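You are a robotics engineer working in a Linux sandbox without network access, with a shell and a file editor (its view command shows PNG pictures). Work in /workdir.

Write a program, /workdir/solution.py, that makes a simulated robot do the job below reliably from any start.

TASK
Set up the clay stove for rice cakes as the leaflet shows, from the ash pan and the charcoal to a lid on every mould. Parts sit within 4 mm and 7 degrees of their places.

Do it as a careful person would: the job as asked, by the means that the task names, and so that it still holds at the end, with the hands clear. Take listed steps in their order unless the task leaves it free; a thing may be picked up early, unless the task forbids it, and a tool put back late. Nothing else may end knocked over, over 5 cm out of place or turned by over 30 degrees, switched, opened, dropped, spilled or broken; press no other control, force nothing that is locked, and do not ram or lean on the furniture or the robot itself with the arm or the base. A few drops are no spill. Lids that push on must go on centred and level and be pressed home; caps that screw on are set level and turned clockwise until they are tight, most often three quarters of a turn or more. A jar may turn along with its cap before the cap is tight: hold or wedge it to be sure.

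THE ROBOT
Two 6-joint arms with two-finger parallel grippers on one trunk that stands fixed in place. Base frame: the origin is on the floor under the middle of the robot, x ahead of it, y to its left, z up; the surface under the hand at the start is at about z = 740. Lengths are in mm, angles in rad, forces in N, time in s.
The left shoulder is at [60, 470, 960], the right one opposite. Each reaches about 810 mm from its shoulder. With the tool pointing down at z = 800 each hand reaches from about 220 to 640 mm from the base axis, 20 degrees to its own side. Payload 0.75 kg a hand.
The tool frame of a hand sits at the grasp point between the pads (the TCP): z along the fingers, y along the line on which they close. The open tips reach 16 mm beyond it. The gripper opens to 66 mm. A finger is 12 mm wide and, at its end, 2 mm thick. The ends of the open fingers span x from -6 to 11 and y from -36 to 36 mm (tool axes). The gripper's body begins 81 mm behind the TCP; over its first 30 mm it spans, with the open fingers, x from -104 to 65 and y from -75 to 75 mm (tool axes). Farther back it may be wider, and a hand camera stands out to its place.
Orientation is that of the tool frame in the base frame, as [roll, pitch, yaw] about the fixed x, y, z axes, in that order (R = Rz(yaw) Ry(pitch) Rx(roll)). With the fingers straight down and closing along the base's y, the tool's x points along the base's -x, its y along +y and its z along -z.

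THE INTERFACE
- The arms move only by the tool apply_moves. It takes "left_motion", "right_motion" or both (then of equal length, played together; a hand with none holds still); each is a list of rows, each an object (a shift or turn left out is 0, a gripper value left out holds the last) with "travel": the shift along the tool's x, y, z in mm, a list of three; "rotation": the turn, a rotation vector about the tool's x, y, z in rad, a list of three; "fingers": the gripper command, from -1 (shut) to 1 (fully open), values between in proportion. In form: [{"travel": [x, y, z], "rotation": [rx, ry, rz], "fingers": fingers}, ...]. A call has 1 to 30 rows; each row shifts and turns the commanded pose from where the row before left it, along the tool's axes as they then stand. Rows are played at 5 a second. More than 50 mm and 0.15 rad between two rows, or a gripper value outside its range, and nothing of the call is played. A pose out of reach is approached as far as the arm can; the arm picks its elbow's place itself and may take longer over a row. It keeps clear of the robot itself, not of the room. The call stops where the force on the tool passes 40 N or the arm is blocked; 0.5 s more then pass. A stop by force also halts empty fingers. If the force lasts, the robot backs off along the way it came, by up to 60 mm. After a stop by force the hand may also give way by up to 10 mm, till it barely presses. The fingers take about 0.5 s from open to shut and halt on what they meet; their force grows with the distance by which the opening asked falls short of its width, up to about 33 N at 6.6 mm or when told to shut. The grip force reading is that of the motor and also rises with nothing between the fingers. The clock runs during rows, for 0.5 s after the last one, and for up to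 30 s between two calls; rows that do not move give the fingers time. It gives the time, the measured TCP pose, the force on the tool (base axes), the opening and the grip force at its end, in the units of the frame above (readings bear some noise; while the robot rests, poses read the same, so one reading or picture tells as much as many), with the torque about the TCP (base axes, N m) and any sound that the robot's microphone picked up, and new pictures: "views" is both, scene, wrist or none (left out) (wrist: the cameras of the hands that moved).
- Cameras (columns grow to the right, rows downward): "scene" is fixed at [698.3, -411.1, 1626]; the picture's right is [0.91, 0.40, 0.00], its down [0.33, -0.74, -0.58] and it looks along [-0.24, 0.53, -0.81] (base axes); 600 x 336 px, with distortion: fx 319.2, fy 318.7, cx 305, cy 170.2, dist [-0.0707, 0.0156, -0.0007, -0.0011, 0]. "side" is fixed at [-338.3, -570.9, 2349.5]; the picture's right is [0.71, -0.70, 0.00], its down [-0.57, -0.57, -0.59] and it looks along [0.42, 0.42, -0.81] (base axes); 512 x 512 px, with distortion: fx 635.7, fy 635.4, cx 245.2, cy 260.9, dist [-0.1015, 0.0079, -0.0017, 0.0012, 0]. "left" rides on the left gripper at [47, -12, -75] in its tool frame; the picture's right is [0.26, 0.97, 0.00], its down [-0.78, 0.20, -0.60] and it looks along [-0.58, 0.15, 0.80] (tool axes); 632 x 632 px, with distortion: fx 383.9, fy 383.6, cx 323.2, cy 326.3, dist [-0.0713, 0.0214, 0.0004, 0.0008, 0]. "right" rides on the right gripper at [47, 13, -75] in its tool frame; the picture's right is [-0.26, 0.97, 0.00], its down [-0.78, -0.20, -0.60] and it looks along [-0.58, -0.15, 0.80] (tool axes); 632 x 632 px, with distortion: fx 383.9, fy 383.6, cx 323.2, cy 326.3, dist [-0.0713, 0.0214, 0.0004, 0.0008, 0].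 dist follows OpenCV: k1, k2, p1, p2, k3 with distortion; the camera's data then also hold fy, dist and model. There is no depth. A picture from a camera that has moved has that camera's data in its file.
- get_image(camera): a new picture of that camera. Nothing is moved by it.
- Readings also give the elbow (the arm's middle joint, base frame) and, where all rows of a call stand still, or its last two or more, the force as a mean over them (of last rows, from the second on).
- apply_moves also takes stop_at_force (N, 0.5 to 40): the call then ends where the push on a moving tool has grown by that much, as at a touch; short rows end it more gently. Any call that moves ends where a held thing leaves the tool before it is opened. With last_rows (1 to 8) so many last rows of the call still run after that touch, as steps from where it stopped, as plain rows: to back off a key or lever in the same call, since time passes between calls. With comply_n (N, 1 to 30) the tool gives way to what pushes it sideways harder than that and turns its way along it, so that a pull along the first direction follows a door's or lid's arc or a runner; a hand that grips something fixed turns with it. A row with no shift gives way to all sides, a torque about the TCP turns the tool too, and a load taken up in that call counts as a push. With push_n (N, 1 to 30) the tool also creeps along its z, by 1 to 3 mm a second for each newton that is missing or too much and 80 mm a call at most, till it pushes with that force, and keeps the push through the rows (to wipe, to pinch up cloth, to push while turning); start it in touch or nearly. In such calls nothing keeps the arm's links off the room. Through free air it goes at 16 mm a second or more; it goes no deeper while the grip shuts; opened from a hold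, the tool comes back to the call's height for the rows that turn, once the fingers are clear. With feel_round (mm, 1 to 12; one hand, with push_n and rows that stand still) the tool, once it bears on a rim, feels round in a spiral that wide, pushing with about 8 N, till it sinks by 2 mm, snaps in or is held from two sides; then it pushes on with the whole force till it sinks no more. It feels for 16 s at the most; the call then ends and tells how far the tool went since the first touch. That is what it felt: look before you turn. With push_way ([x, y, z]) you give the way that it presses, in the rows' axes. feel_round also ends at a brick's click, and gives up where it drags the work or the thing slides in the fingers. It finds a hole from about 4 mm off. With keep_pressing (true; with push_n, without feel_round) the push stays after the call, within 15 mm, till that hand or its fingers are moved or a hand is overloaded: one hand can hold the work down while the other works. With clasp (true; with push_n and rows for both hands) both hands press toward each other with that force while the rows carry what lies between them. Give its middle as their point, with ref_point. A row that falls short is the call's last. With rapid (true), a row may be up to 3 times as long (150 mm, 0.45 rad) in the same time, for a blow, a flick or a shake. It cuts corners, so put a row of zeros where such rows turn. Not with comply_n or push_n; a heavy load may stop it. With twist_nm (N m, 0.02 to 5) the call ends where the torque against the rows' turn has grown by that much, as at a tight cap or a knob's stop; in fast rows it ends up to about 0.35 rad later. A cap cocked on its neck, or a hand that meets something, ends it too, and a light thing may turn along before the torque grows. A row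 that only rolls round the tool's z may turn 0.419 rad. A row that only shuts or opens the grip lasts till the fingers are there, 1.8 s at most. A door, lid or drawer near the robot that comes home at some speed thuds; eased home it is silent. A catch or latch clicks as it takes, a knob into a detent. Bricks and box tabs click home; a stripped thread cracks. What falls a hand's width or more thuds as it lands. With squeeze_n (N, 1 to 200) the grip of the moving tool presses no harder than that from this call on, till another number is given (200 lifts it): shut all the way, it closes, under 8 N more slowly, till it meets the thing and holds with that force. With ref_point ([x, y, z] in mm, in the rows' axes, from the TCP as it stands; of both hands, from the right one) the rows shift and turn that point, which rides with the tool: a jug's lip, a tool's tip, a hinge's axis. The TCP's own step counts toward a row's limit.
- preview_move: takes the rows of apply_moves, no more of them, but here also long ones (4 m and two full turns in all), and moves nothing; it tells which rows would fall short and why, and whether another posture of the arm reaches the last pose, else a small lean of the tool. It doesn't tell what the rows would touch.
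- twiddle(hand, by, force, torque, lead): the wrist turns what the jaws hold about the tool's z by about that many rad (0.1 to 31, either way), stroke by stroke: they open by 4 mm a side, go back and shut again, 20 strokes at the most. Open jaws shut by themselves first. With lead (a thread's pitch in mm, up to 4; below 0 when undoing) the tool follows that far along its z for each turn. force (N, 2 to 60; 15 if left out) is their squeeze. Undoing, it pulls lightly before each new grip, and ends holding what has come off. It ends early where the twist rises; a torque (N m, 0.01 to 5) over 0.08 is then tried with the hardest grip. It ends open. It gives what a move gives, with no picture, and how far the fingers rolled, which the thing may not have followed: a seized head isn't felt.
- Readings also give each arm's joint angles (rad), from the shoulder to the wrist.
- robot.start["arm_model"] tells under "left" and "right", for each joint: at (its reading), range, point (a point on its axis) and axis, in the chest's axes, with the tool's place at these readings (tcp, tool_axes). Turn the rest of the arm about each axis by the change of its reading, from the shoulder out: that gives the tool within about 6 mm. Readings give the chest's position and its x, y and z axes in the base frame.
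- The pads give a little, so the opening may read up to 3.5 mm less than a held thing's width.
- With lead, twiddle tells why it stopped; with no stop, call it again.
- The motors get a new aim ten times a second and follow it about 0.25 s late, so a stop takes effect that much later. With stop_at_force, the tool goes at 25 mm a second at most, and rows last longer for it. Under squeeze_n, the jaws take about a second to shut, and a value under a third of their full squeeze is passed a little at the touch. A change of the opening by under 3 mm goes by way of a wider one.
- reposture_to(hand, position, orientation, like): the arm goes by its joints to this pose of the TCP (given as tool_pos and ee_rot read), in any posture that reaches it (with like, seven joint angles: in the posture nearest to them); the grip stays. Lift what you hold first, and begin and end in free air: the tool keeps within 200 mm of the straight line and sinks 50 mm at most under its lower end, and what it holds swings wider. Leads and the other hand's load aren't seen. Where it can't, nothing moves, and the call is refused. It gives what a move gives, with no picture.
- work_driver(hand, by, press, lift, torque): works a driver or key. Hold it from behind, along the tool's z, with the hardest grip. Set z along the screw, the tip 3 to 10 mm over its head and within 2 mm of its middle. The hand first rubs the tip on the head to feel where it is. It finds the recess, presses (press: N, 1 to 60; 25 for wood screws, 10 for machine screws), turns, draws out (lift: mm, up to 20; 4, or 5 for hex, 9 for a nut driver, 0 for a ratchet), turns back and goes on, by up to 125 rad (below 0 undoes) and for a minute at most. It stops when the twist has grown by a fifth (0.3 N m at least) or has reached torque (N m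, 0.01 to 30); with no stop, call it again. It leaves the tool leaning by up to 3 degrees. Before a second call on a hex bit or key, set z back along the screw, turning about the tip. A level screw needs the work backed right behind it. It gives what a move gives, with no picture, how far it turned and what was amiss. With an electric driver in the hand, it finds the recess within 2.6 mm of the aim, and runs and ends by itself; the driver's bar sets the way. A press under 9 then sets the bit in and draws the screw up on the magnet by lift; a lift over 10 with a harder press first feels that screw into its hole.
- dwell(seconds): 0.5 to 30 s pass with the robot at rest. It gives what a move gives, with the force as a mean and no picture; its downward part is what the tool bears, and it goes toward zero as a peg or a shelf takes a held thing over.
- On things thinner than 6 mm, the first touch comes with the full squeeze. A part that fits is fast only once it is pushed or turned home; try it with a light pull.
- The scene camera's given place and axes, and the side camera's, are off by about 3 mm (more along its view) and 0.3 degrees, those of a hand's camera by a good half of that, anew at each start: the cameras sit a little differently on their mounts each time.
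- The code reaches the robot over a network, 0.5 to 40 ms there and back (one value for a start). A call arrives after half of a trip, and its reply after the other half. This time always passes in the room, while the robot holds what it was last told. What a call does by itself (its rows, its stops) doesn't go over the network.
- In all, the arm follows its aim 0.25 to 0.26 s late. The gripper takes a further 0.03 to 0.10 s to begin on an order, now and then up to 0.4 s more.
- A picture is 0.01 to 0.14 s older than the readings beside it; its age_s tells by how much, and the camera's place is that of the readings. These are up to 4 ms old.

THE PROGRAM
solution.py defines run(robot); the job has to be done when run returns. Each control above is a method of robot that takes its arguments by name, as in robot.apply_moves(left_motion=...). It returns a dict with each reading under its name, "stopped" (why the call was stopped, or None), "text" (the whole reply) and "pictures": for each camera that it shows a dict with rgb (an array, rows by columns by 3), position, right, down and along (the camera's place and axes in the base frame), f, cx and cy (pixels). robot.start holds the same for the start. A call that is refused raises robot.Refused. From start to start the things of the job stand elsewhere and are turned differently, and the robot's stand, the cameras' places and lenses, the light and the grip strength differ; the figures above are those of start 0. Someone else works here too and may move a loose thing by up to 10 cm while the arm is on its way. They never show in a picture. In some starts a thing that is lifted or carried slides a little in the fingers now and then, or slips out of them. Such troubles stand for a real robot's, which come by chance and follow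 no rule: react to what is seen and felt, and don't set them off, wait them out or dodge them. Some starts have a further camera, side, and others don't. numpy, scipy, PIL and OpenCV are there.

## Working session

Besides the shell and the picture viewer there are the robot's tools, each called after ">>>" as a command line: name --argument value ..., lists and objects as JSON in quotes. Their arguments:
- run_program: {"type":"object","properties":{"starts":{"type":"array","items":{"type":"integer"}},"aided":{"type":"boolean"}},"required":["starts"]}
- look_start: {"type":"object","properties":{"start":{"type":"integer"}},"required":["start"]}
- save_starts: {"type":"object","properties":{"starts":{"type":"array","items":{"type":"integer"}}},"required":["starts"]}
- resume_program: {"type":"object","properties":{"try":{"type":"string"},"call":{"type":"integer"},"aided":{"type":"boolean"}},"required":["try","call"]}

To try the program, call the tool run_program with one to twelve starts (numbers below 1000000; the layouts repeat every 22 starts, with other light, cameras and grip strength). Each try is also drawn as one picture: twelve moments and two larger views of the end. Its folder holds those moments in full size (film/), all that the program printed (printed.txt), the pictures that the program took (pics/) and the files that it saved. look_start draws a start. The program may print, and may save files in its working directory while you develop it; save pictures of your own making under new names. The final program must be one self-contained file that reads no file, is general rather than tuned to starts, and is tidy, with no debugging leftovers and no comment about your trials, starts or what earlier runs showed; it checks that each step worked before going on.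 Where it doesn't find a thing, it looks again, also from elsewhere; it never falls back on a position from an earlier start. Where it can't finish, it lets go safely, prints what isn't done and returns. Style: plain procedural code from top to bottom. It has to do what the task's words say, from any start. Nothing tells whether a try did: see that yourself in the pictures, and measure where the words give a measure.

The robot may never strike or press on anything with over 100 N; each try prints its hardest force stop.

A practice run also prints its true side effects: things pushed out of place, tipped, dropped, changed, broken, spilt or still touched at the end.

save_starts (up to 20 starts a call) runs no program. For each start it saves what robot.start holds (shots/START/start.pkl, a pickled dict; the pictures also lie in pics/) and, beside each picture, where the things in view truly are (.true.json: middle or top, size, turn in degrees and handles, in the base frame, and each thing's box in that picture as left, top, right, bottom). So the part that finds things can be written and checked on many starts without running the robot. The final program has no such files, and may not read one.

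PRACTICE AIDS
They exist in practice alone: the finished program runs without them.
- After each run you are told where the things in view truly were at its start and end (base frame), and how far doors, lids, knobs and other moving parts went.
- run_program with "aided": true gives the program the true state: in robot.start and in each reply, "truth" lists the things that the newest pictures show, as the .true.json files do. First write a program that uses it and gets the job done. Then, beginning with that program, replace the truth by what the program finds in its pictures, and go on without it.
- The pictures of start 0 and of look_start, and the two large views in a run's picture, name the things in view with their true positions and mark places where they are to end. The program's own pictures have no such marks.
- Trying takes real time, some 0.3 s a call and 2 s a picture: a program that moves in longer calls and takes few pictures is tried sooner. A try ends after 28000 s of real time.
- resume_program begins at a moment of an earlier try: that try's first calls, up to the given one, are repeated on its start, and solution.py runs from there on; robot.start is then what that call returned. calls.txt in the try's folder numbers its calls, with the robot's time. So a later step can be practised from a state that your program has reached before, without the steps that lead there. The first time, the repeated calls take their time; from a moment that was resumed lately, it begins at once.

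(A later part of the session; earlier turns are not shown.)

```bash
cd /workdir && cat src/p3_plan.py
```

```text
# ---------------------------------------------------------------- planning

OPEN = 66.0
TABLE_BACK = 680.0
EASY_TORQUE = 10.0  # N m that a shoulder raises with strength to spare
TILTS = np.array([0, 8, 16, 22, 28, 32, 36, 40, 43, 46, 49, 52, 55]) * DEG
ROUND = np.arange(24) * 15 * DEG
SIGHT = np.array([-0.27, 0.0, 0.963])

# For each kind: how far the fingers open round it, from how far off it is looked at, the turns
# at which it fits its seat, and its holds. A hold is the point between the pads and the hand's
# heading, both in the part's axes, and the part's width there. Holds after the first one of a pan,
# mould or lid only serve to fetch it from an awkward place.
HANDLING = {
    'pan': Record(opening=36.0, distance=130, turns=[0],
                  holds=[((0, -57, 12.5), np.pi / 2, 12.2)] + [((side * 33.5, 10, 14), turn * np.pi / 2, 2.5)
                                                              for side in (-1, 1) for turn in (-1, 1)]),
    'basket': Record(opening=50.0, distance=100, turns=None, holds=[((0, 0, 47), 0, 18.0)]),
    'plate': Record(opening=35.0, distance=150, turns=[0, np.pi],
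                    holds=[(hole / 2 + 6.5 * UP, bearing(hole) + side * np.pi / 2, 20.5) for hole in HOLES[1:] for side in (-1, 1)]),
    'mould': Record(opening=OPEN, distance=70, turns=None, holds=[((0, 0, 20), 0, 56.0), ((-3, 0, 20), 0, 56.0)]),
    'lid': Record(opening=44.0, distance=70, turns=None, holds=[((0, 0, 26), 0, 17.8), ((-3, 0, 30), 0, 17.8)]),
}


def finger_points(opening):
    return np.vstack([finger_corners(opening, side)[:9] for side in (-1, 1)])


# The gripper's rail, its camera, the housing opposite the camera, and the wrist.
HAND_BODY = np.vstack([block((-26, 26), (-75, -50, -25, 0, 25, 50, 75), (-81, -100)),
                       block((43, 62), (-22, 0, 22), (-73, -90)), block((-65, -90, -104), (-25, 0, 25), (-85, -140)),
                       block((-32, 32), (-32, 32), (-130, -165, -200))])
OPEN_HAND = np.vstack([HAND_BODY, finger_points(OPEN), block((-22, 22), (-62, 62), (-50,))])


def is_round(kind):
    return HANDLING[kind].turns is None


def rings_besides(job, *left_out):
    return solids_of([thing for thing in job.things if all(thing is not other for other in left_out)])


def rings_round(job, thing, on_stove):
    """What the fingers must keep clear of at a part. On the stove they may come close to the plate."""
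    return rings_besides(job, thing, *parts(job, 'plate') * bool(on_stove))


def supposing(job, changed, *instead):
    """The job as it would be with a part left out, and others in its stead."""
    return Record(arms=job.arms, things=[thing for thing in job.things if thing is not changed] + list(instead))


def imagined(kind, pose):
    return Record(kind=kind, pose=pose, base=None)


def gaps(points, rings):
    """How far each point is from the parts."""
    radial = norm(points[:, None, :2] - rings[:, :2], axis=2)
    across = np.maximum(radial - rings[:, 3], rings[:, 2] - radial)
    upright = np.maximum(points[:, 2:] - rings[:, 5], rings[:, 4] - points[:, 2:])
    return np.maximum(across, upright).min(1, initial=500)


def stand_gap(points):
    """How far the points are from the robot's deck and the feet of its arms."""
    x, y, z = points[:, 0], np.abs(points[:, 1]), points[:, 2]
    return min(np.max([x - 180, y - 630, z - 845], 0).min(), np.maximum(np.hypot(x - 60, y - 470) - 115, z - 960).min())


def room(arm, pose, q, opening, rings):
    """The least room that fingers, hand and forearm have to spare at this pose and these joints."""
    _, elbow, wrist, as_read = links(q)
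    body = np.vstack([carried(pose, HAND_BODY), np.linspace(wrist, elbow, 8)[:6] + arm.shoulder - 38 * UP])
    hand = np.vstack([carried(pose, OPEN_HAND), carried(as_read, OPEN_HAND) + arm.shoulder])
    return min(gaps(carried(pose, finger_points(opening)), rings).min() - 1, gaps(body, rings).min() - 4,
               body[:, 2].min() - TABLE - 4, leaflet_gap(arm, body), stand_gap(hand))


def backed_off(pose, distance):
    return shifted(pose, distance * (0.25 * UP - 0.75 * pose[:3, 2]))


def effort(arm, poses, opening, rings, mass=0.0):
    """How awkward these poses are for the arm with a load of that mass. Infinite where one cannot be taken."""
    total = 0
    for pose in poses:
        if norm(pose[:3, 3] - pose[:3, 2] * HAND - arm.shoulder) > WRIST_REACH + 25:
            return np.inf
        q = joints_for(arm, pose, 1)
        spare = joint_room(q)
        gap = room(arm, pose, q, opening, rings) if spare > 0 else -1
        if gap < 0:
            return np.inf
        overhang = max(carried(pose, HAND_BODY)[:, 0].max() - TABLE_BACK, 0)
        failures = sum(norm(pose[:3, 3] - bad[:3, 3]) < 150 and np.trace(pose[:3, :3].T @ bad[:3, :3]) > 2.85 for bad in arm.failed_at)
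        strain = torques(arm, q)[0][1] + 9.81 * mass * norm(pose[:2, 3] - arm.shoulder[:2]) / 1000
        total = max(total, 6 * abs(q[5]) + 6 * abs(q[3]) + 150 * max(0.25 - spare, 0) + 3 * max(11 - gap, 0)
                    + 0.4 * overhang + 15 * failures + 40 * max(strain - EASY_TORQUE, 0))
    return total


def easiest(options):
    """The (effort, ...) option of least effort, or None."""
    return min((option for option in options if option[0] < np.inf), key=lambda option: option[0], default=None)


def pinch(point, heading, tilt):
    return frame(point, hand_axes(heading, tilt)) @ frame(-PAD)


def upright(pose, turn=0.0):
    return frame(pose[:3, 3], rot_z(bearing(pose[:3, 0]) + turn))


def pick_pose(thing, hold, heading):
    """The tool's pose for a hold. A round part is taken at any heading."""
    if is_round(thing.kind):
        point = carried(hold, PAD) * UP
        return frame(carried(place(thing), point) - point, rot_z(heading)) @ hold
    return upright(place(thing)) @ hold


def headings_for(arm, point, hold, zero):
    """Headings to try at a round part. A hand that is much tilted has to point away from its shoulder."""
    if hold[2, 2] < -np.cos(30 * DEG):
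        return ROUND + zero
    return bearing(point - arm.shoulder) + np.arange(-56, 57, 7) * DEG


def best_pick(job, arm, thing, hold):
    """The easiest heading at which the arm can take a part by this hold."""
    rings = rings_round(job, thing, thing.base)
    headings = headings_for(arm, spot(thing), hold, bearing(place(thing.base or thing)[:3, 0])) if is_round(thing.kind) else [0]
    poses = [(pick_pose(thing, hold, heading), heading) for heading in headings]
    opening = HANDLING[thing.kind].opening
    return easiest((effort(arm, [pose, backed_off(pose, 50)], opening, rings, MASS[thing.kind]), heading) for pose, heading in poses)


def best_drop(job, arm, kind, hold, target, leaving=None):
    """The easiest turn at which the arm can set a part down at the target."""
    how = HANDLING[kind]
    rings = rings_round(job, leaving, target[2, 3] > TABLE + 100)
    zero = bearing(target[:3, 0])
    turns = headings_for(arm, target[:3, 3], hold, zero) - zero if is_round(kind) else how.turns
    poses = [(target @ frame(0, rot_z(turn)) @ hold, turn) for turn in turns]
    return easiest((effort(arm, [pose, shifted(pose, 35 * UP)], how.opening, rings, MASS[kind]), turn) for pose, turn in poses)


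def ways_to_take(job, thing, tilts, fetching):
    """The ways in which an arm can take the part, by growing tilt, each with its effort."""
    holds = HANDLING[thing.kind].holds
    proper = len(holds) if thing.kind == 'plate' else 1
    for tilt in tilts:
        for arm in job.arms:
            for i, (point, heading, width) in enumerate(holds if fetching else holds[:proper]):
                hold = pinch(point, heading, tilt)
                pick = best_pick(job, arm, thing, hold)
                if pick:
                    yield tilt / DEG + pick[0] + 12 * (i >= proper), Record(arm=arm, thing=thing, hold=hold, width=width, heading=pick[1], tilt=tilt)


def plan_move(job, ways, target, drop=best_drop):
    """The easiest of these ways to take a part that also lets it be set down at the target, or None."""
    options = []
    for cost, plan in ways:
        if options and plan.tilt / DEG + 15 > easiest(options)[0]:
            break
        end = drop(job, plan.arm, plan.thing.kind, plan.hold, target, plan.thing)
        if end:
            options.append((cost + end[0], Record(**vars(plan), turn=end[1], target=target)))
    return easiest(options)


def fetches(job, thing):
    """The easiest ways to take a part only to set it down elsewhere on the table."""
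    return sorted(sorted(ways_to_take(job, thing, TILTS, True), key=lambda way: way[0])[:10], key=lambda way: way[1].tilt)


def free_spots(job, kind, remoteness, leaving=None, suits=lambda pose: True):
    """Poses with room for a part on the stretch of table that the parts first stood on, nearest first."""
    rings, body, poses = rings_besides(job, leaving), np.vstack(HULLS[kind]), []
    grid = block(np.arange(job.stove_home[0] + 145 - max(RADIUS[kind], 80), 205 + RADIUS[kind], -20), np.arange(-600, 950, 20), [TABLE])
    for point in sorted(grid[gaps(grid + 5 * UP, rings) > RADIUS[kind] + (25 if is_round(kind) else -10)], key=remoteness):
        if cv2.pointPolygonTest(job.field, tuple(point[:2]), True) > 45 - RADIUS[kind] and all(norm(point - pose[:3, 3]) > 50 for pose in poses):
            turned = [frame(point, rot_z(turn)) for turn in {'pan': ROUND[::3], 'plate': ROUND[:12:3]}.get(kind, [0])]
            poses += [pose for pose in turned if gaps(carried(pose, body), rings).min() > 7 and suits(pose)]
    return poses


def plan_clearing(job, thing, out_of_the_way):
    """A plan that moves a part to a near spot that is out of the way, or None."""
    spots = free_spots(job, thing.kind, lambda point: norm(point - spot(thing)), thing, out_of_the_way)
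    ways = fetches(job, thing)
    return easiest(filter(None, (plan_move(job, ways, pose) for pose in spots[:8])))


def aloft(arm, pose, height):
    """The pose raised to a height and drawn in from the back of the table."""
    out = pose[:3, 3] - arm.shoulder
    reach = 570 + HAND * max(pose[:2, 2] @ out[:2] / norm(out[:2]) - 0.3, 0)
    lifted = shifted(pose, max(height - pose[2, 3], 0) * UP - max(norm(out[:2]) - reach, 0) * way(bearing(out)))
    return within_reach(arm, lifted)


def route(job, arm, goal):
    """The lowest way to the goal that keeps the hand and what it holds clear of everything."""
    start, rings = tool(arm), rings_besides(job)
    load = carried(arm.grasp, np.vstack(HULLS[arm.held.kind])) if arm.held else PAD[None]

    def spare(pose):
        q, points = joints_for(arm, pose, 1), carried(pose, load)
        return min(room(arm, pose, q, OPEN, rings), gaps(points, rings).min(), stand_gap(points),
                   leaflet_gap(arm, points), 22 + 400 * joint_room(q))

    wanted, ways = min(22, spare(start) - 2, spare(goal) - 2), []
    for height in TABLE + np.array([70, 100, 140, 180, 220, 270]):
        first, last = aloft(arm, start, height), aloft(arm, goal, height)
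        across = swing(arm, first, last)
        poses = line(start, first, 35) + across + line(last, goal, 30)
        least = min(min(map(spare, poses)) - wanted, min(map(spare, across[1:-2]), default=22) - 22)
        ways.append((-least, poses))
        if least >= 0:
            break
    return easiest(ways)[1]


def view_pose(arm, target, distance, heading, tilt):
    """The tool's pose at which the camera has the target at that distance, clear of the fingers."""
    axes = hand_axes(heading, tilt)
    side = 1 if arm.name == 'right' else -1
    offset = np.array([47, 12.5 * side, -76]) + distance * (SIGHT - [0, 0.07 * side, 0])
    return within_reach(arm, frame(np.array(target) - axes @ offset, axes))


def best_view(job, arm, target, distance, headings=ROUND, tilts=(-15, 0, 15, 30)):
    """The easiest pose from which the arm sees the target, or None."""
    rings, options = rings_besides(job), []
    for heading in headings:
        for tilt in tilts:
            pose = view_pose(arm, target, distance, heading, tilt * DEG)
            askew = np.cross(carried(inv(pose @ arm.mount), target), inv(arm.mount)[:3, :3] @ SIGHT)
            options.append((effort(arm, [pose], OPEN, rings) + 0.3 * abs(tilt) + 0.4 * norm(askew), pose))
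    return easiest(options)
```

```bash
cd /workdir && cat src/p4_work.py
```

```text
# ---------------------------------------------------------------- going and looking

PARKED = {'left': frame((330, 620, 1040), hand_axes(20 * DEG, 0)), 'right': frame((310, -490, 1040), hand_axes(0, 0))}

# Places on the table to look at, with the hand's heading and tilt in degrees.
SURVEY = [('left', 340, 560, 10, -12), ('left', 480, 350, -70, -8), ('left', 340, 150, 10, -15),
          ('right', 400, -80, 100, -10), ('right', 400, -260, 10, -12), ('right', 620, -130, 30, 0),
          ('right', 340, 60, 30, -10), ('right', 470, -400, -50, -8), ('left', 620, 200, -30, 0),
          ('left', 520, 580, 0, -10), ('left', 380, 800, 70, -10)]


def move(job, arm, poses, **options):
    if not follow(job, arm, poses, **options):
        raise Trouble(f'the {arm.name} arm was stopped: {job.reply["stopped"] or "out of reach"}')


def settle(job, arm, pose, within, tries=4):
    """Corrects the tool's place until it is that close across, and twice that close in height."""
    for _ in range(tries):
        if norm(miss(arm, pose) * [1, 1, 0.5]) < within:
            break
        move(job, arm, [pose])


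def park(job, arm):
    if not arm.parked:
        move(job, arm, route(job, arm, PARKED[arm.name]))
        arm.parked = True


def go(job, arm, goal, **options):
    """Takes the tool to a pose in free air, with the other arm out of the way."""
    for each in job.arms:
        if each.adrift:
            anchor(job, each)
        if each is not arm:
            park(job, each)
    move(job, arm, route(job, arm, goal), **options)


def look_from(job, arm, pose, seek=False):
    go(job, arm, pose, picture=True, opening=None if arm.held else OPEN)
    return look(job, arm, seek)


def look_at(job, target, distance, **choices):
    """Looks at a place with the arm that does so more easily."""
    views = [(best_view(job, arm, target, distance, **choices), arm) for arm in job.arms]
    best = easiest((view[0] + 15 * arm.parked, view[1], arm) for view, arm in views if view)
    return best and look_from(job, best[2], best[1], seek=True)


def survey(job, kinds):
    """Looks over the whole table, in up to three rounds, until the map has every part of these kinds."""
    for shift, turn in ((0, 0), (-45, 35), (45, -35)):
        for name, x, y, heading, tilt in SURVEY:
            if set(kinds) & set(lacking(job)):
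                arm = job.arms[name == 'right']
                look_from(job, arm, view_pose(arm, [x, y + shift, TABLE], 400, (heading + turn) * DEG, tilt * DEG), seek=True)


def take_stock(job):
    """Seeks the parts that have gone missing: first near where they were, then all over the table."""
    if any(thing.misses for thing in job.things):
        for distance, headings in ((300, ROUND), (400, ROUND[3::6]), (240, ROUND[::6])):
            for thing in [thing for thing in job.things if thing.misses]:
                if thing.kind in lacking(job) and thing.misses:
                    look_at(job, spot(thing) + 100 * UP * (thing.kind == 'stove'), distance, headings=headings)
        survey(job, [thing.kind for thing in job.things if thing.misses])
    for thing in [thing for thing in job.things if thing.misses]:
        if thing.kind == 'stove':
            raise Trouble('the stove was not found again')
        forget(job, thing)


# ---------------------------------------------------------------- taking and setting down

def holding(arm):
    return bool(arm.held) and arm.plan.width - 6 < arm.opening < arm.plan.width + 5


def check_hold(job, arm):
    """Makes sure from the last picture that the part is still in the fingers."""
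    if not holding(arm):
        raise Trouble(f'the {arm.held.kind} slipped out of the fingers')
    log('  hold', job, arm)


def check_stove(job, *views):
    """Makes sure that the stove is not missing, and that it or a part on it showed in one of these views."""
    marks = [thing for thing in job.things if thing.kind == 'stove' or thing.seated]
    if stove_of(job).misses or (views and not any(thing.seen is view for thing in marks for view in views)):
        stove_of(job).misses += 1
        raise Trouble('the stove is not where it was seen')


def carry(job, arm, poses, **options):
    """Moves the held part, and looks at it and at what lies ahead."""
    move(job, arm, poses, picture=True, **options)
    look(job, arm)
    check_hold(job, arm)


def take(job, plan):
    """Looks at the part from close by, takes it and lifts it."""
    arm, thing, how = plan.arm, plan.thing, HANDLING[plan.thing.kind]
    planned = pick_pose(thing, plan.hold, plan.heading)
    view = look_from(job, arm, within_reach(arm, backed_off(planned, how.distance)))
    pose = pick_pose(thing, plan.hold, plan.heading)
    log('take', job, arm, plan)
    if thing.seen is not view:
        thing.misses += 1
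        raise Trouble(f'the {thing.kind} is not where it was seen')
    if norm(pose[:3, 3] - planned[:3, 3]) > 15:
        raise Trouble(f'the {thing.kind} has moved')
    if room(arm, pose, joints_for(arm, pose), how.opening, rings_round(job, thing, thing.base)) < -4:
        raise Trouble(f'something has come in the way of the {thing.kind}')
    above = backed_off(pose, 22)
    move(job, arm, line(tool(arm), above, 30), opening=how.opening)
    settle(job, arm, above, 2.0)
    move(job, arm, line(above, pose, 12), touching=True)
    if miss(arm, pose)[2] > 4:
        loosen(job, thing, 8, 5 * DEG)
        raise Trouble(f'the fingers landed on the {thing.kind}')
    settle(job, arm, pose, 1.6, 2)
    taken_at = tool(arm)
    grip(job, arm, 0)
    if not plan.width - 5 < arm.opening < plan.width + 3:
        loosen(job, thing, 8, 5 * DEG)
        raise Trouble(f'the fingers missed the {thing.kind}')
    arm.grasp = inv(taken_at) @ pose @ inv(plan.hold)
    arm.grasp[1, 3] = inv(plan.hold)[1, 3]
    arm.held, arm.plan = thing, plan
    forget(job, thing)
    if not (thing.kind == 'pan' and thing.base):
        carry(job, arm, line(tool(arm), shifted(pose, 35 * UP), 14))


def on_table(pose):
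    return frame([*pose[:2, 3], TABLE], upright(pose)[:3, :3])


def let_go(job, arm, base=None):
    """Opens the fingers and puts the part on the map where it was."""
    kind, pose = arm.held.kind, tool(arm) @ arm.grasp
    arm.held = None
    grip(job, arm, min(arm.plan.width + 12, OPEN))
    if base:
        return remember(job, kind, inv(place(base)) @ pose, [2.5] * 3 + [2 / RADIUS[kind]] * 3, base, 1)
    return remember(job, kind, on_table(pose), ON_TABLE * [3, 3, 1, 1, 1, 0.05], None, 1)


def step_back(job, arm, distance):
    """Draws the open hand off what it has set down, and looks at it."""
    start = tool(arm)
    clear = shifted(start, 16 * UP)
    move(job, arm, line(start, clear, 12), touching=True)
    move(job, arm, line(clear, within_reach(arm, backed_off(clear, distance - 16)), 30), picture=True, opening=OPEN)
    return look(job, arm)


def set_aside(job, arm, target, turn):
    """Sets the held part down on the table."""
    kind = arm.held.kind

    def pose_at(height):
        return shifted(upright(target, turn) @ inv(arm.grasp), height * UP)

    if norm(miss(arm, pose_at(0))) > 45:
        look_from(job, arm, within_reach(arm, pose_at(35)))
        check_hold(job, arm)
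    move(job, arm, line(tool(arm), pose_at(0), 10), touching=True)
    let_go(job, arm)
    step_back(job, arm, HANDLING[kind].distance)


def shift_part(job, plan):
    take(job, plan)
    set_aside(job, plan.arm, plan.target, plan.turn)


def set_in(job, plan, seat):
    """Carries the held part over its seat, looks at both, and lowers it in without pressing on what is below."""
    arm, entry = plan.arm, seat.entry

    def pose_at(height):
        return shifted(upright(aim_at(job, seat), plan.turn) @ inv(arm.grasp), height * UP)

    first = look_from(job, arm, within_reach(arm, pose_at(entry + 25)))
    check_hold(job, arm)
    check_stove(job)
    carry(job, arm, line(tool(arm), pose_at(entry), 14))
    check_stove(job, first, arm.view)
    settle(job, arm, pose_at(entry), 1.2)
    move(job, arm, line(pose_at(entry), pose_at(4), 7))
    tips_gap = gaps(carried(pose_at(0), finger_points(OPEN)), solids_of(parts(job, 'plate'))).min()
    last = pose_at(np.clip(1.5 - tips_gap, 0.5, 3))
    for _ in range(3):
        settle(job, arm, pose_at(4), 0.8, 3)
        move(job, arm, [last], touching=True)
        log('  down', np.round(miss(arm, pose_at(0)), 1), 'tips %.1f' % tips_gap)
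        if norm(miss(arm, last)[:2]) < 1:
            break
    thing = let_go(job, arm, stove_of(job))
    step_back(job, arm, HANDLING[seat.kind].distance)
    return thing


def note_fall(job, arm):
    """Puts a part that has slipped out on the map below the hand, to be sought there."""
    kind, stove, pose = arm.held.kind, stove_of(job), upright(tool(arm) @ arm.grasp)
    on_stove = inv(stove.pose) @ pose
    if norm(on_stove[:2, 3]) < (182 if kind == 'pan' else 120):
        on_stove[2, 3] = LEVEL.get(kind, 5)
        fallen = remember(job, kind, on_stove, [6, 6, 5, 0.1, 0.1, 0.1], stove)
    else:
        fallen = remember(job, kind, on_table(pose), ON_TABLE * [8, 8, 1, 1, 1, 0.1])
    fallen.misses, arm.held = 1, None


def put_down(job, arm):
    """Sets the held part down on the table: where it is if it hangs low and clear, or else on the nearest free spot."""
    pose, kind = tool(arm) @ arm.grasp, arm.held.kind
    underside = carried(on_table(pose), np.vstack(HULLS[kind]))
    if pose[2, 3] < TABLE + 40 and gaps(underside, rings_besides(job)).min() > 3:
        return set_aside(job, arm, on_table(pose), 0)
    lift_clear(job, arm)
    spots = free_spots(job, kind, lambda point: norm(point - pose[:3, 3]))[:40]
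    drops = [(best_drop(job, arm, kind, inv(arm.grasp), target), target) for target in spots]
    best = easiest((drop[0] + 0.3 * norm((target - pose)[:3, 3]), target, drop[1]) for drop, target in drops if drop)
    if not best:
        raise Trouble(f'there is no room to put the {kind} down')
    set_aside(job, arm, best[1], best[2])


def lift_clear(job, arm):
    if tool(arm)[2, 3] < TABLE + 220:
        follow(job, arm, line(tool(arm), within_reach(arm, backed_off(tool(arm), 45)), 15), touching=True)


def recover(job):
    """After a trouble, empties both hands and lifts them clear."""
    for arm in sorted(job.arms, key=lambda arm: bool(arm.held)):
        if not arm.parked:
            arm.failed_at.append(tool(arm))
        if arm.held and not holding(arm):
            note_fall(job, arm)
        if not arm.held:
            grip(job, arm, max(arm.opening + 8, 30) if arm.opening < 58 else OPEN)
            lift_clear(job, arm)
        elif arm.held.kind == 'pan' and in_doorway(job, arm):
            leave_pan(job, arm)
        else:
            put_down(job, arm)


# ---------------------------------------------------------------- the stove and the ash pan

PAN_HOME = frame([0, -75.5, 7.7])
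PAN_NOSE = np.array([0.0, 77.0, 0.0])

# The doorway is only 3 mm wider than the pan. So the pan goes in askew, one corner first, is laid
# against that corner's jamb and only then straightened. Each row gives, for the pan's nose: the
# distance from home, the height over the sill, the shift to the side and the skew in degrees.
PAN_WAY = np.array([(140, 45, -2.5, 13), (128, 16, -2.5, 13), (128, -3, -2.5, 13),
                    (126, 2.3, -2.5, 13), (122.5, 2.3, -2.5, 13), (119.5, 2.3, -2.5, 13),
                    (116, 2.3, -2.5, 13), (112, 1.8, -2.5, 13), (108.5, 1, -1.5, 13), (106, 0.5, 1.5, 13), (104, 0, 4, 13),
                    (101.5, 0, 4.5, 10), (99, 0, 5, 7), (96, 0, 5, 4.5), (92, 0, 4, 2), (87, 0, 2, 0),
                    (60, 0, 0, 0), (30, 0, 0, 0), (0, 0, 0, 0)])
PAN_DOWN, PAN_AIM, PAN_CORNER, PAN_STRAIGHTEN = PAN_WAY[:3], PAN_WAY[3:6], PAN_WAY[6:11], PAN_WAY[11:16]

# Dragged by its rim, the stove turns about a point this far beyond its middle, and trails the hand.
DRAG_PIVOT, DRAG_LAG = 75.0, 3 * DEG


def stove_of(job):
    return parts(job, 'stove')[0]


def find_doorway(job):
    """The notches give the stove's turn but for half a round. A look at its wall settles that."""
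    for distance in (270, 320, 230):
        stove, options = stove_of(job), []
        for flip in (0, np.pi):
            pose = upright(stove.pose, flip)
            headings = bearing(pose[:3, 1]) + np.array([-40, -20, 0, 20, 40]) * DEG
            for arm in job.arms:
                view = best_view(job, arm, carried(pose, [0, -110, 35]), distance, headings, (15, 25))
                options += [(view[0], view[1], arm, flip)] if view else []
        if not options:
            continue
        _, pose, arm, flip = easiest(options)
        view = look_from(job, arm, pose)
        pose = inv(camera(arm)) @ upright(stove.pose, flip)
        score = match(view, np.r_[JAMBS, LINTEL], pose)
        log('door', flip, round(score, 2))
        if stove.seen is view and in_sight(view, JAMBS, pose).mean() > 0.7 and not 0.25 < score < 0.4:
            if (score > 0.3) == bool(flip):
                turn_half_round(job, stove)
            return
    raise Trouble("the stove's opening was not found")


def pan_drawn(out, rise=0, side=0, skew=0):
    """The pan's pose from its home, for a row of its way. Its handle goes up as it comes out."""
    dip = 2 * DEG * np.clip((out - 15) / 50, 0, 1)
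    return frame(PAN_NOSE + [side, -out, rise], rot_z(skew * DEG) @ rot_x(-dip)) @ frame(-PAN_NOSE)


def pan_way(job, arm, kind, hold, target, *ignored):
    """The effort of sliding the pan home along its own axis, or None. A nearly straight wrist steers badly."""
    poses = [target @ pan_drawn(*row) for row in PAN_WAY[[0, 2, 10, 15, 16, 18]]]
    outline = np.vstack([carried(pose, np.vstack(HULLS['pan'])) for pose in poses])
    if gaps(outline, rings_besides(job, stove_of(job), *ignored)).min() < 0:
        return None
    straight = 150 * max(0.45 - joints_for(arm, poses[1] @ hold, 1)[4], 0)
    return easiest([(straight + effort(arm, [pose @ hold for pose in poses[:2] + poses[3::2]], 24, rings_besides(job, *ignored)), 0.0)])


def pans_lane(stove_pose):
    """Points that the pan and the hand pass on their way into the stove."""
    hand = carried(pinch(*HANDLING['pan'].holds[0][:2], 28 * DEG), np.vstack([HAND_BODY, finger_points(24)]))
    points = np.vstack(HULLS['pan'] + [hand])
    return np.vstack([carried(stove_pose @ PAN_HOME @ pan_drawn(*row), points) for row in PAN_WAY[[2, 10, 15, 16, 17]]])


def in_pans_way(job, stove_pose):
    lane = pans_lane(stove_pose)
    return [thing for thing in job.things if thing.kind not in ('stove', 'pan') and gaps(lane, solids_of([thing])).min() < 12]


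def turn_wanted(job, last):
    """The turn of the stove after which the pan can be slid in with room to spare, best the way of the last turn."""
    stove, pan = stove_of(job), parts(job, 'pan')[0]
    arm, turns = nearer_arm(job, place(pan)), np.arange(-180, 180, 5) * DEG
    efforts = np.full(len(turns), np.inf)
    for i, turn in enumerate(turns):
        pose = upright(stove.pose, turn)
        crowd, lane = in_pans_way(job, pose), pans_lane(pose)
        clearing = sum(10 + 0.3 * max(RADIUS[thing.kind] - norm(lane - spot(thing), axis=1).min(), 0) for thing in crowd)
        for tilt in TILTS[3:5]:
            found = pan_way(job, arm, 'pan', pinch(*HANDLING['pan'].holds[0][:2], tilt), pose @ PAN_HOME, pan, *crowd)
            efforts[i] = min(efforts[i], found[0] + tilt / DEG + clearing) if found else efforts[i]
    options = [(efforts[len(turns) // 2] - 15, 0.0)]
    for spread in (0, 1, 2):
        worst = np.max([np.roll(efforts, step) for step in range(-spread, spread + 1)], 0)
        options += zip(worst + 20 * (2 - spread) + (0.15 + 0.5 * (turns * last < 0)) * np.abs(turns) / DEG, turns)
    if not easiest(options):
        raise Trouble('there is no room to slide the pan in')
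    log('turn wanted', np.round(np.array(easiest(options)) / [1, DEG]), 'now', np.round(options[0][0] + 15), 'door', round(bearing(-stove.pose[:3, 1]) / DEG))
    return easiest(options)[1]


def crampedness(job, shift):
    """How hard the small parts round the stove are to fetch, were the stove shifted so and full of lids."""
    stove = stove_of(job)
    pose = shifted(stove.pose, shift)
    total = 2 * max(norm(pose[:3, 3] - job.stove_home) - 42, 0) + 3 * max(135 - gaps(pose[None, :3, 3] + 5 * UP, rings_besides(job, stove))[0], 0)
    for thing in parts(job, 'mould') + parts(job, 'lid'):
        if norm(spot(thing) - job.stove_home) < (340 if spot(thing)[0] > job.stove_home[0] + 60 else 240):
            alone = Record(arms=job.arms, things=[imagined('stove', pose), imagined('all lids', pose)])
            total += min([cost for cost, _ in islice(ways_to_take(alone, thing, TILTS[::2], True), 4)] + [200])
    return total


def stove_goal(job):
    """The spot, within 4 cm of where the stove stands, at which it is least in the way."""
    shifts = [np.zeros(3)] + [length * way(angle * DEG) for length in (20, 38) for angle in (90, 135, 180)]
    return spot(stove_of(job)) + min(shifts, key=lambda shift: crampedness(job, shift) + 0.3 * norm(shift))


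def rim_places(job):
    """The directions from the stove's middle in which its rim can be pinched, clear of the notches."""
    return [stove_of(job).pose[:3, :3] @ way(angle) for angle in ROUND if abs(np.sin(angle)) > 0.3]


def turning_strokes(job, by):
    """The strokes that turn the stove by an angle, each with a cost for where it takes the stove."""
    stove, strokes = stove_of(job), []
    for out in rim_places(job):
        steps = [spun(np.eye(4), spot(stove) - DRAG_PIVOT * out, by * share) for share in eased(int(abs(by) / (3.5 * DEG)) + 2)]
        after = carried(steps[-1], spot(stove))
        astray = norm(after - job.stove_goal) + max(after[0] - job.stove_home[0] - 15, 0)
        strokes.append((astray + 2 * max(150 - gaps(after[None] + 5 * UP, rings_besides(job, stove))[0], 0), out, steps))
    return strokes


def pulling_strokes(job, shift):
    """The strokes that shift the stove, best by the rim that leads."""
    steps = [frame(shift * (1 + 4 / norm(shift)) * share) for share in eased(int(norm(shift) / 8) + 2)]
    return [(100 * norm(out - shift / norm(shift)), out, steps) for out in rim_places(job) if abs(out @ shift) > 0.8 * norm(shift)]


def drag_stove(job, strokes):
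    """Pinches the stove's rim and drags it by the easiest of these strokes."""
    stove, options = stove_of(job), []
    rings = rings_besides(job, stove)
    for cost, out, steps in strokes:
        for arm in job.arms:
            for side in (-1, 1):
                for tilt in (0, 15 * DEG):
                    start = pinch(spot(stove) + 120 * out + 118 * UP, bearing(out) + side * np.pi / 2, tilt)
                    poses = [backed_off(start, 50), start, steps[len(steps) // 2] @ start, steps[-1] @ start]
                    options.append((cost + effort(arm, poses, 36, rings) + 15 * arm.parked + tilt / DEG, arm, inv(stove.pose) @ start, steps))
    if not easiest(options):
        raise Trouble("the stove's rim is out of reach")
    _, arm, hold, steps = easiest(options)
    before = stove.pose
    check_stove(job, look_from(job, arm, within_reach(arm, backed_off(stove.pose @ hold, 110))))
    stove = stove_of(job)
    if norm(spot(stove) - before[:3, 3]) > 15:
        raise Trouble('the stove has moved')
    start = stove.pose @ hold
    move(job, arm, line(tool(arm), backed_off(start, 16), 30), opening=36)
    settle(job, arm, backed_off(start, 16), 2.0)
    move(job, arm, line(tool(arm), start, 8), touching=True)
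    grip(job, arm, 0)
    stove.misses = 1
    if not 7 < arm.opening < 17:
        raise Trouble("the fingers missed the stove's rim")
    start = tool(arm)
    dragged = follow(job, arm, [step @ start for step in steps], touching=True)
    stove.pose = on_table(tool(arm) @ inv(start) @ stove.pose)
    loosen(job, stove, 10, 6 * DEG)
    if dragged:
        move(job, arm, [tool(arm)], touching=True)
    grip(job, arm, 40)
    move(job, arm, line(tool(arm), within_reach(arm, shifted(tool(arm), 50 * UP)), 20))
    take_stock(job)
    log('drag', np.round(step_of(steps[-1])[5] / DEG), 'turned', np.round(step_of(stove_of(job).pose @ inv(before))[5] / DEG, 1), 'shift', np.round((stove_of(job).pose - before)[:2, 3]), 'planned', np.round((steps[-1] @ before - before)[:2, 3]), 'from home', np.round(spot(stove_of(job)) - job.stove_home)[:2], 'goal', np.round(job.stove_goal - job.stove_home)[:2])


def make_way_for_pan(job):
    """Turns the stove's opening toward free table, pulls it out of the arms' way, and clears its opening."""
    turn = 0
    for _ in range(10):
        turn, shift = turn_wanted(job, turn), (job.stove_goal - spot(stove_of(job))) * [1, 1, 0]
        if turn:
            drag_stove(job, turning_strokes(job, turn / np.ceil(abs(turn) / (36 * DEG)) + DRAG_LAG * np.sign(turn)))
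        elif norm(shift) > 10 and crampedness(job, np.zeros(3)) > crampedness(job, shift) + 15:
            drag_stove(job, pulling_strokes(job, shift))
        else:
            break
    lane = pans_lane(stove_of(job).pose)
    for thing in in_pans_way(job, stove_of(job).pose):
        best = plan_clearing(job, thing, lambda pose: gaps(lane, solids_of([imagined(thing.kind, pose)])).min() > 18)
        if best:
            shift_part(job, best[1])


def pan_nose(job, arm):
    """Where the nose of the held pan is: its distance from home, its height over the sill and its shift to the side."""
    side, along, rise = carried(inv(upright(stove_of(job).pose) @ PAN_HOME) @ tool(arm) @ arm.grasp, PAN_NOSE) - PAN_NOSE
    return np.array([-along, rise, side])


def in_doorway(job, arm):
    out, rise, side = pan_nose(job, arm)
    return out < 120 and abs(rise) < 15 and abs(side) < 30


def leave_pan(job, arm):
    """Lets go of the pan in the stove, draws the hand back and looks."""
    thing = let_go(job, arm, stove_of(job))
    loosen(job, stove_of(job), 3, 2 * DEG)
    out = shifted(tool(arm), -45 * tool(arm)[:3, 2])
    move(job, arm, line(tool(arm), out, 15), touching=True)
    move(job, arm, line(out, backed_off(out, 50), 30), picture=True, opening=OPEN)
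    look(job, arm)
    return thing


def enter_doorway(job, arm, pose_at, offset):
    """Aims the pan at the doorway by sight and feeds its nose in. Tells whether it went in."""
    carry(job, arm, line(tool(arm), pose_at(PAN_DOWN[2]), 10))
    for _ in range(3):
        for i, row in enumerate(PAN_AIM + offset):
            (carry if i else move)(job, arm, [pose_at(row)])
            log('  nose', np.round(pan_nose(job, arm), 1))
        if (np.abs(pan_nose(job, arm) - row[:3]) < [5, 1.3, 2.5]).all():
            break
    check_stove(job)
    for rows, slack in ((PAN_CORNER, 6.5), (PAN_STRAIGHTEN, 11)):
        move(job, arm, [pose_at(row) for row in rows + offset], touching=True)
        log('  in', offset, np.round(pan_nose(job, arm), 1), job.reply[arm.name + '_force'])
        if pan_nose(job, arm)[0] > rows[-1, 0] + slack:
            loosen(job, stove_of(job), 3, 1.5 * DEG)
            return False
    return True


def slide_in(job, plan, seat):
    """Brings the held pan to the doorway and slides it home. Where it is held up, it aims anew."""
    arm = plan.arm

    def pose_at(row):
        return seat_pose(job, seat) @ pan_drawn(*row) @ inv(arm.grasp)

    if not plan.thing.base:
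        look_from(job, arm, pose_at(PAN_DOWN[0]))
        check_hold(job, arm)
        check_stove(job)
        move(job, arm, line(tool(arm), pose_at(PAN_DOWN[1]), 14))
    for higher, aside in ((0, 0), (0, 0), (-1.5, 0), (0, 2.5), (0, -2.5), (1.5, 0), (-3, 0), (3, 0), (None, None)):
        if pan_nose(job, arm)[0] < 95:
            break
        if in_doorway(job, arm):
            move(job, arm, line(tool(arm), shifted(tool(arm), (pan_nose(job, arm)[0] - 128) * seat_pose(job, seat)[:3, 1]), 10), touching=True)
        if higher is None:
            raise Trouble('the pan did not go into the opening')
        if enter_doorway(job, arm, pose_at, np.array([0, higher, aside, 0])):
            break
    start = pan_nose(job, arm)[0]
    move(job, arm, [pose_at([start - (start + 5) * share]) for share in eased(int(start / 12) + 2)], touching=True)
    log('  home', np.round(pan_nose(job, arm), 1), job.reply[arm.name + '_force'])
    return leave_pan(job, arm)
```

```bash
cd /workdir && cat src/p5_main.py src/devlog.py src/dev.py
```

```text
# ---------------------------------------------------------------- the job

def list_seats():
    """The places to fill, in the leaflet's order. Each lies on the stove or on the part in another."""
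    def seat(kind, under, pose, entry, play=0.0):
        return Record(kind=kind, under=under, pose=pose, entry=entry, play=play, part=None)

    plate = seat('plate', None, frame(LEVEL['plate'] * UP), 15)
    moulds = [seat('mould', plate, frame(hole + (LEVEL['mould'] - LEVEL['plate']) * UP), 16, 0.8) for hole in HOLES]
    lids = [seat('lid', mould, frame((LEVEL['lid'] - LEVEL['mould']) * UP), 10, 1.5) for mould in moulds]
    return [seat('pan', None, PAN_HOME, 0), seat('basket', None, frame(LEVEL['basket'] * UP), 13), plate] + moulds + lids


def seat_pose(job, seat):
    return upright(place(seat.under.part if seat.under else stove_of(job))) @ seat.pose


def astray(job, point):
    """How far a point is, sideways, from where the nearest mould stands when all is centred."""
    return min(((point - hole) * [1, 1, 0] for hole in carried(upright(stove_of(job).pose), HOLES)), key=norm)


def aim_at(job, seat):
    """The seat's pose, moved within its play so as to make up for the parts below."""
    pose = seat_pose(job, seat)
    off = astray(job, pose[:3, 3])
    return shifted(pose, -off * min(0.6, seat.play / (norm(off) + 1e-9)))


def misfit(job, thing, seat):
    """How far the part is from its seat, as a share of the 4 mm and 7 degrees allowed.

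    The plate is judged at its holes, as their places depend on its turn. The doorway guides the pan,
    so its depth counts most.
    """
    off = inv(seat_pose(job, seat)) @ place(thing)
    turn = 0 if is_round(thing.kind) else wrap(bearing(off[:3, 0]), np.pi)
    shift = norm(off[:3, 3] * ([0.4, 0.8, 0.4] if thing.kind == 'pan' else [1, 1, 0.7])) + 67 * abs(turn) * (thing.kind == 'plate')
    if seat.under:
        shift = max(shift, norm(astray(job, spot(thing))))
    log('  sits', thing.kind, np.round(off[:3, 3], 1), 'astray %.1f' % norm(astray(job, spot(thing))), 'lean', round(lean_of(off) / DEG, 1), 'turn', round(turn / DEG, 1), job, thing.seen and thing.seen.arm, thing)
    return max(shift / 4, max(abs(turn), lean_of(off)) / (7 * DEG))


def claim(job, seat, allowed):
    """Gives the seat to a part that was seen to sit in it, if there is one."""
    for thing in parts(job, seat.kind):
        if thing.base and thing.seen and not thing.seated and not thing.misses and misfit(job, thing, seat) < allowed:
            seat.part, thing.seated = thing, True
            return True
    return False


def plan_relay(job, seat, thing, tilts, drop):
    """A plan that brings a part to a spot from which an arm can take it on to the seat, or None."""
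    target, ways, options = seat_pose(job, seat), fetches(job, thing), []
    if not ways:
        return None
    shoulders = easiest(ways)[1].arm.shoulder, nearer_arm(job, target).shoulder
    spots = free_spots(job, thing.kind, lambda point: sum(norm(point - shoulder) ** 4 for shoulder in shoulders), thing)
    for pose in [on_table(target @ pan_drawn(135))] * (seat.kind == 'pan') + spots:
        first, moved = len(options) < 4 and plan_move(job, ways, pose), imagined(thing.kind, pose)
        then = supposing(job, thing, moved)
        onward = first and plan_move(then, ways_to_take(then, moved, tilts, False), target, drop)
        options += [(first[0] + 2 * onward[0], first[1])] if onward else []
    return easiest(options)


def plan_unblocking(job, thing):
    """A plan that moves the nearest small part that can be moved away from this one, or None."""
    others = [other for other in parts(job, 'mould') + parts(job, 'lid') if other is not thing and not other.base]
    for other in sorted(others, key=lambda other: norm(spot(other) - spot(thing))):
        best = norm(spot(other) - spot(thing)) < 200 and plan_clearing(job, other, lambda pose: norm(pose[:3, 3] - spot(thing)) > 220)
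        if best:
            return best
    return None


def nearer_arm(job, pose):
    return min(job.arms, key=lambda arm: norm(arm.shoulder - pose[:3, 3]))


def choose(job, seat):
    """A plan for the seat, and whether it leads right there. If none does, a part is first moved on the table."""
    drop, target = pan_way if seat.kind == 'pan' else best_drop, seat_pose(job, seat)
    tilts = TILTS[3:7] if seat.kind == 'pan' else TILTS[:6]
    loose = sorted((thing for thing in parts(job, seat.kind) if not thing.seated),
                   key=lambda thing: norm(spot(thing) - nearer_arm(job, target).shoulder) - 1000 * bool(thing.base))
    planners = (lambda thing: plan_move(job, ways_to_take(job, thing, tilts, False), target, drop),
                lambda thing: plan_relay(job, seat, thing, tilts, drop), lambda thing: plan_unblocking(job, thing))
    for planner in planners:
        best = next(filter(None, map(planner, loose)), None)
        if best:
            return best[1], planner is planners[0]
    raise Trouble(f'no arm can bring a {seat.kind} to its place')


def try_to_fill(job, seat, allowed):
    take_stock(job)
    if claim(job, seat, allowed):
        return
    if all(thing.seated for thing in parts(job, seat.kind)):
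        survey(job, [seat.kind])
    if all(thing.seated for thing in parts(job, seat.kind)):
        raise Trouble(f'no loose {seat.kind} was found')
    if seat.kind == 'pan' and not any(thing.base for thing in job.things):
        make_way_for_pan(job)
    plan, direct = choose(job, seat)
    if not direct:
        return shift_part(job, plan)
    if seat.kind == 'pan' and not plan.thing.base:
        check_stove(job, look_from(job, plan.arm, plan.target @ pan_drawn(*PAN_WAY[0]) @ plan.hold))
        log('rehearse', job, plan.arm)
    take(job, plan)
    thing = (slide_in if seat.kind == 'pan' else set_in)(job, plan, seat)
    thing.misses = int(not thing.seen)
    take_stock(job)
    claim(job, seat, allowed)


def attempt(job, step, *details):
    """Does a step, after clearing up what the one before left undone. Tells whether it went through."""
    try:
        if job.troubled:
            recover(job)
        job.troubled = False
        step(job, *details)
    except (Trouble, job.robot.Refused) as trouble:
        print(trouble)
        job.troubled = True
    return not job.troubled


def fill(job, seat):
    """Works at a seat until a part is seen to sit in it, asking less of it at each try."""
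    job.kind = seat.kind
    for allowed in np.linspace(0.42 if seat.kind == 'plate' else 0.7, 0.9, 10):
        if not seat.part:
            attempt(job, try_to_fill, seat, allowed)
    note_covers(job)
    return bool(seat.part)


def note_covers(job):
    """Marks the seated parts that others hide."""
    for seat in job.seats:
        above = [other for other in job.seats if other.under is seat or (seat.kind, other.kind) == ('basket', 'plate')]
        if seat.part:
            seat.part.covered = bool(above) and all(other.part for other in above)


def inspect(job, kind):
    """Looks afresh at the seated parts of a kind, and frees the seats of those that do not sit well."""
    seats = [seat for seat in job.seats if seat.kind == kind and seat.part and not seat.part.covered]
    for seat in seats:
        seat.part.seen = None
        loosen(job, seat.part, 2, 1.5 * DEG)
    for distance in (230, 280, 200):
        unseen = [seat.part for seat in seats if not seat.part.seen]
        if unseen and kind == 'pan':
            headings = bearing(place(unseen[0])[:3, 1]) + np.array([-25, 0, 25]) * DEG
            look_at(job, carried(place(unseen[0]), [0, -50, 20]), distance - 40, headings=headings, tilts=(15, 25, 35))
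        elif unseen:
            look_at(job, np.mean([spot(thing) for thing in unseen], 0), distance)
    for seat in seats:
        if not seat.part.seen or misfit(job, seat.part, seat) > 0.9:
            print(f'a {kind} does not sit well')
            seat.part.seated, seat.part.misses, seat.part = False, int(not seat.part.seen), None
    note_covers(job)


def find_parts(job):
    survey(job, COUNT)
    if not parts(job, 'stove'):
        raise Trouble('the stove was not found')
    job.stove_home = spot(stove_of(job)).copy()
    for arm in job.arms:
        arm.leaflet = job.stove_home[:2] + [150, 15]
    for thing in [thing for thing in job.things if leaflet_gap(job.arms[0], spot(thing)[None]) < 0]:
        forget(job, thing)
    survey(job, COUNT)
    job.field = cv2.convexHull(np.float32([spot(thing) + RADIUS[thing.kind] * way(a) for thing in job.things for a in ROUND])[:, :2].copy())
    find_doorway(job)
    job.stove_goal = stove_goal(job)


def set_up(job):
    """Fills the seats kind by kind, and inspects the moulds, the lids and at last the pan again."""
    for kind, inspected in (('pan', []), ('basket', []), ('plate', []), ('mould', ['mould']), ('lid', ['lid']), ('pan', ['pan'])):
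        seats = [seat for seat in job.seats if seat.kind == kind]
        for _ in range(3):
            if not all(seat.part or fill(job, seat) for seat in seats):
                return
            if inspected:
                attempt(job, inspect, kind)
            if all(seat.part for seat in seats):
                break
        else:
            return


def withdraw(job):
    for arm in job.arms:
        go(job, arm, PARKED[arm.name])
        arm.parked = True


def run(robot):
    job = Record(robot=robot, arms=[new_arm('left'), new_arm('right')], things=[], seats=list_seats(), kind=None,
                 troubled=False, doubt=np.diag(np.tile(ERROR_SPREAD, 2) ** 2))
    note(job, robot.start)
    for arm in job.arms:
        arm.command = ideal_joints(arm, read_pose(job, arm))
        take_view(job, arm)
    if any(attempt(job, find_parts) for _ in range(3)):
        set_up(job)
    finish(job)


def finish(job):
    """Takes the hands clear and tells what is not done. A part that cannot be set down is let go low over what is below."""
    if not any(attempt(job, withdraw) for _ in range(3)):
        for arm in job.arms:
            if arm.held:
                rows = [{'travel': (read_pose(job, arm)[:3, :3].T @ [0, 0, -10]).tolist()}] * 30
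                note(job, job.robot.apply_moves(**{arm.name + '_motion': rows}, stop_at_force=12))
                arm.command, arm.held = ideal_joints(arm, read_pose(job, arm)), None
            grip(job, arm, OPEN)
            lift_clear(job, arm)
    undone = [seat.kind for seat in job.seats if not seat.part]
    print('Not done: ' + ', '.join(f'{undone.count(kind)} {kind}' for kind in COUNT if kind in undone) if undone else 'The stove is set up.')

# ---- development log
_lines = []
def log(*words):
    out = []; job = next((w for w in words if hasattr(w, 'things')), None)
    for w in words:
        if w is job or w is None: continue
        if hasattr(w, 'shoulder'):
            out.append(w.name[0].upper() + ' t%d' % round(np.arccos(min(1, -tool(w)[2, 2])) / DEG))
            if w.held: out.append('%s %s op %.1f' % (np.round(step_of(w.plan.hold @ w.grasp) / [1, 1, 1, DEG, DEG, DEG], 1), 'S%.2f' % w.held.found.support if w.held.seen is w.view else 'UNSEEN', w.opening))
            out.append('[' + ' '.join(t.kind[:2] + '%d' % (100 * t.found.support) for t in job.things if t.seen is w.view and (t.base or t.kind == 'stove')) + ']')
            out.append('miss:' + ','.join(t.kind for t in job.things if t.misses) if any(t.misses for t in job.things) else '')
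        elif hasattr(w, 'heading'): out.append('%s %s %s clock %d' % (w.thing.kind, np.round(spot(w.thing)).astype(int), 'S%.2f' % w.thing.found.support if w.thing.seen is w.arm.view else 'UNSEEN', job.reply['clock']))
        elif hasattr(w, 'kind'): out.append('S%.2f' % w.found.support if w.seen else 'UNSEEN')
        else: out.append(str(w))
    _emit(' '.join(o for o in out if o))
_emit = print

# ---- development only: records all calls
import pickle as _pickle, copy as _copy, os as _os
np.set_printoptions(suppress=True, linewidth=200)
class _Rec:
    def __init__(s, robot):
        s._r = robot; s.start = robot.start; s.Refused = robot.Refused; s.log = []; s.states = {}; s._keep('start', {}, robot.start)
    def _keep(s, name, kw, r):
        d = {k: v for k, v in r.items() if k != 'pictures'}
        d['pictures'] = {c: {**{k: v for k, v in p.items() if k != 'rgb'}, 'hash': int(p['rgb'][::7, ::7].astype(np.int64).sum())} for c, p in (r.get('pictures') or {}).items()}
        s.log.append((name, kw, d))
    def __getattr__(s, name):
        def call(**kw):
            r = getattr(s._r, name)(**kw); s._keep(name, kw, r); return r
        return call
def _emit(text):
    open('dev.txt', 'a').write('%d %s\n' % (len(_rec.log) - 1, text))
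_print = print
def print(*words):
    _emit('!! ' + ' '.join(map(str, words))); _print(*words)
class _Pick(_pickle.Pickler):
    def persistent_id(s, o):
        return 'x' if o is _rec or (isinstance(o, Record) and (hasattr(o, 'layers') or hasattr(o, 'on_edge'))) or (isinstance(o, dict) and 'pictures' in o) else None
class _Unpick(_pickle.Unpickler):
    def persistent_load(s, p): return None
_try_to_fill = try_to_fill
def try_to_fill(job, seat, *a):
    import io
    f = io.BytesIO(); _Pick(f).dump(job); _rec.states[len(_rec.log) - 1] = f.getvalue()
    _try_to_fill(job, seat, *a)
_run = run
def run(robot):
    global _rec
    _rec = _Rec(robot)
    try:
        if robot.start['clock'] > 1:
            job = _Unpick(open('/workdir/tmp/resume.pkl', 'rb')).load(); job.robot = _rec; note(job, robot.start)
            _rec.states[0] = open('/workdir/tmp/resume.pkl', 'rb').read()
            set_up(job); finish(job)
        else:
            _run(_rec)
    finally:
        _pickle.dump(_rec.log, open('log.pkl', 'wb')); _pickle.dump(_rec.states, open('states.pkl', 'wb'))
        _print('clock', _rec.log[-1][2]['clock'], 'calls', len(_rec.log))
```

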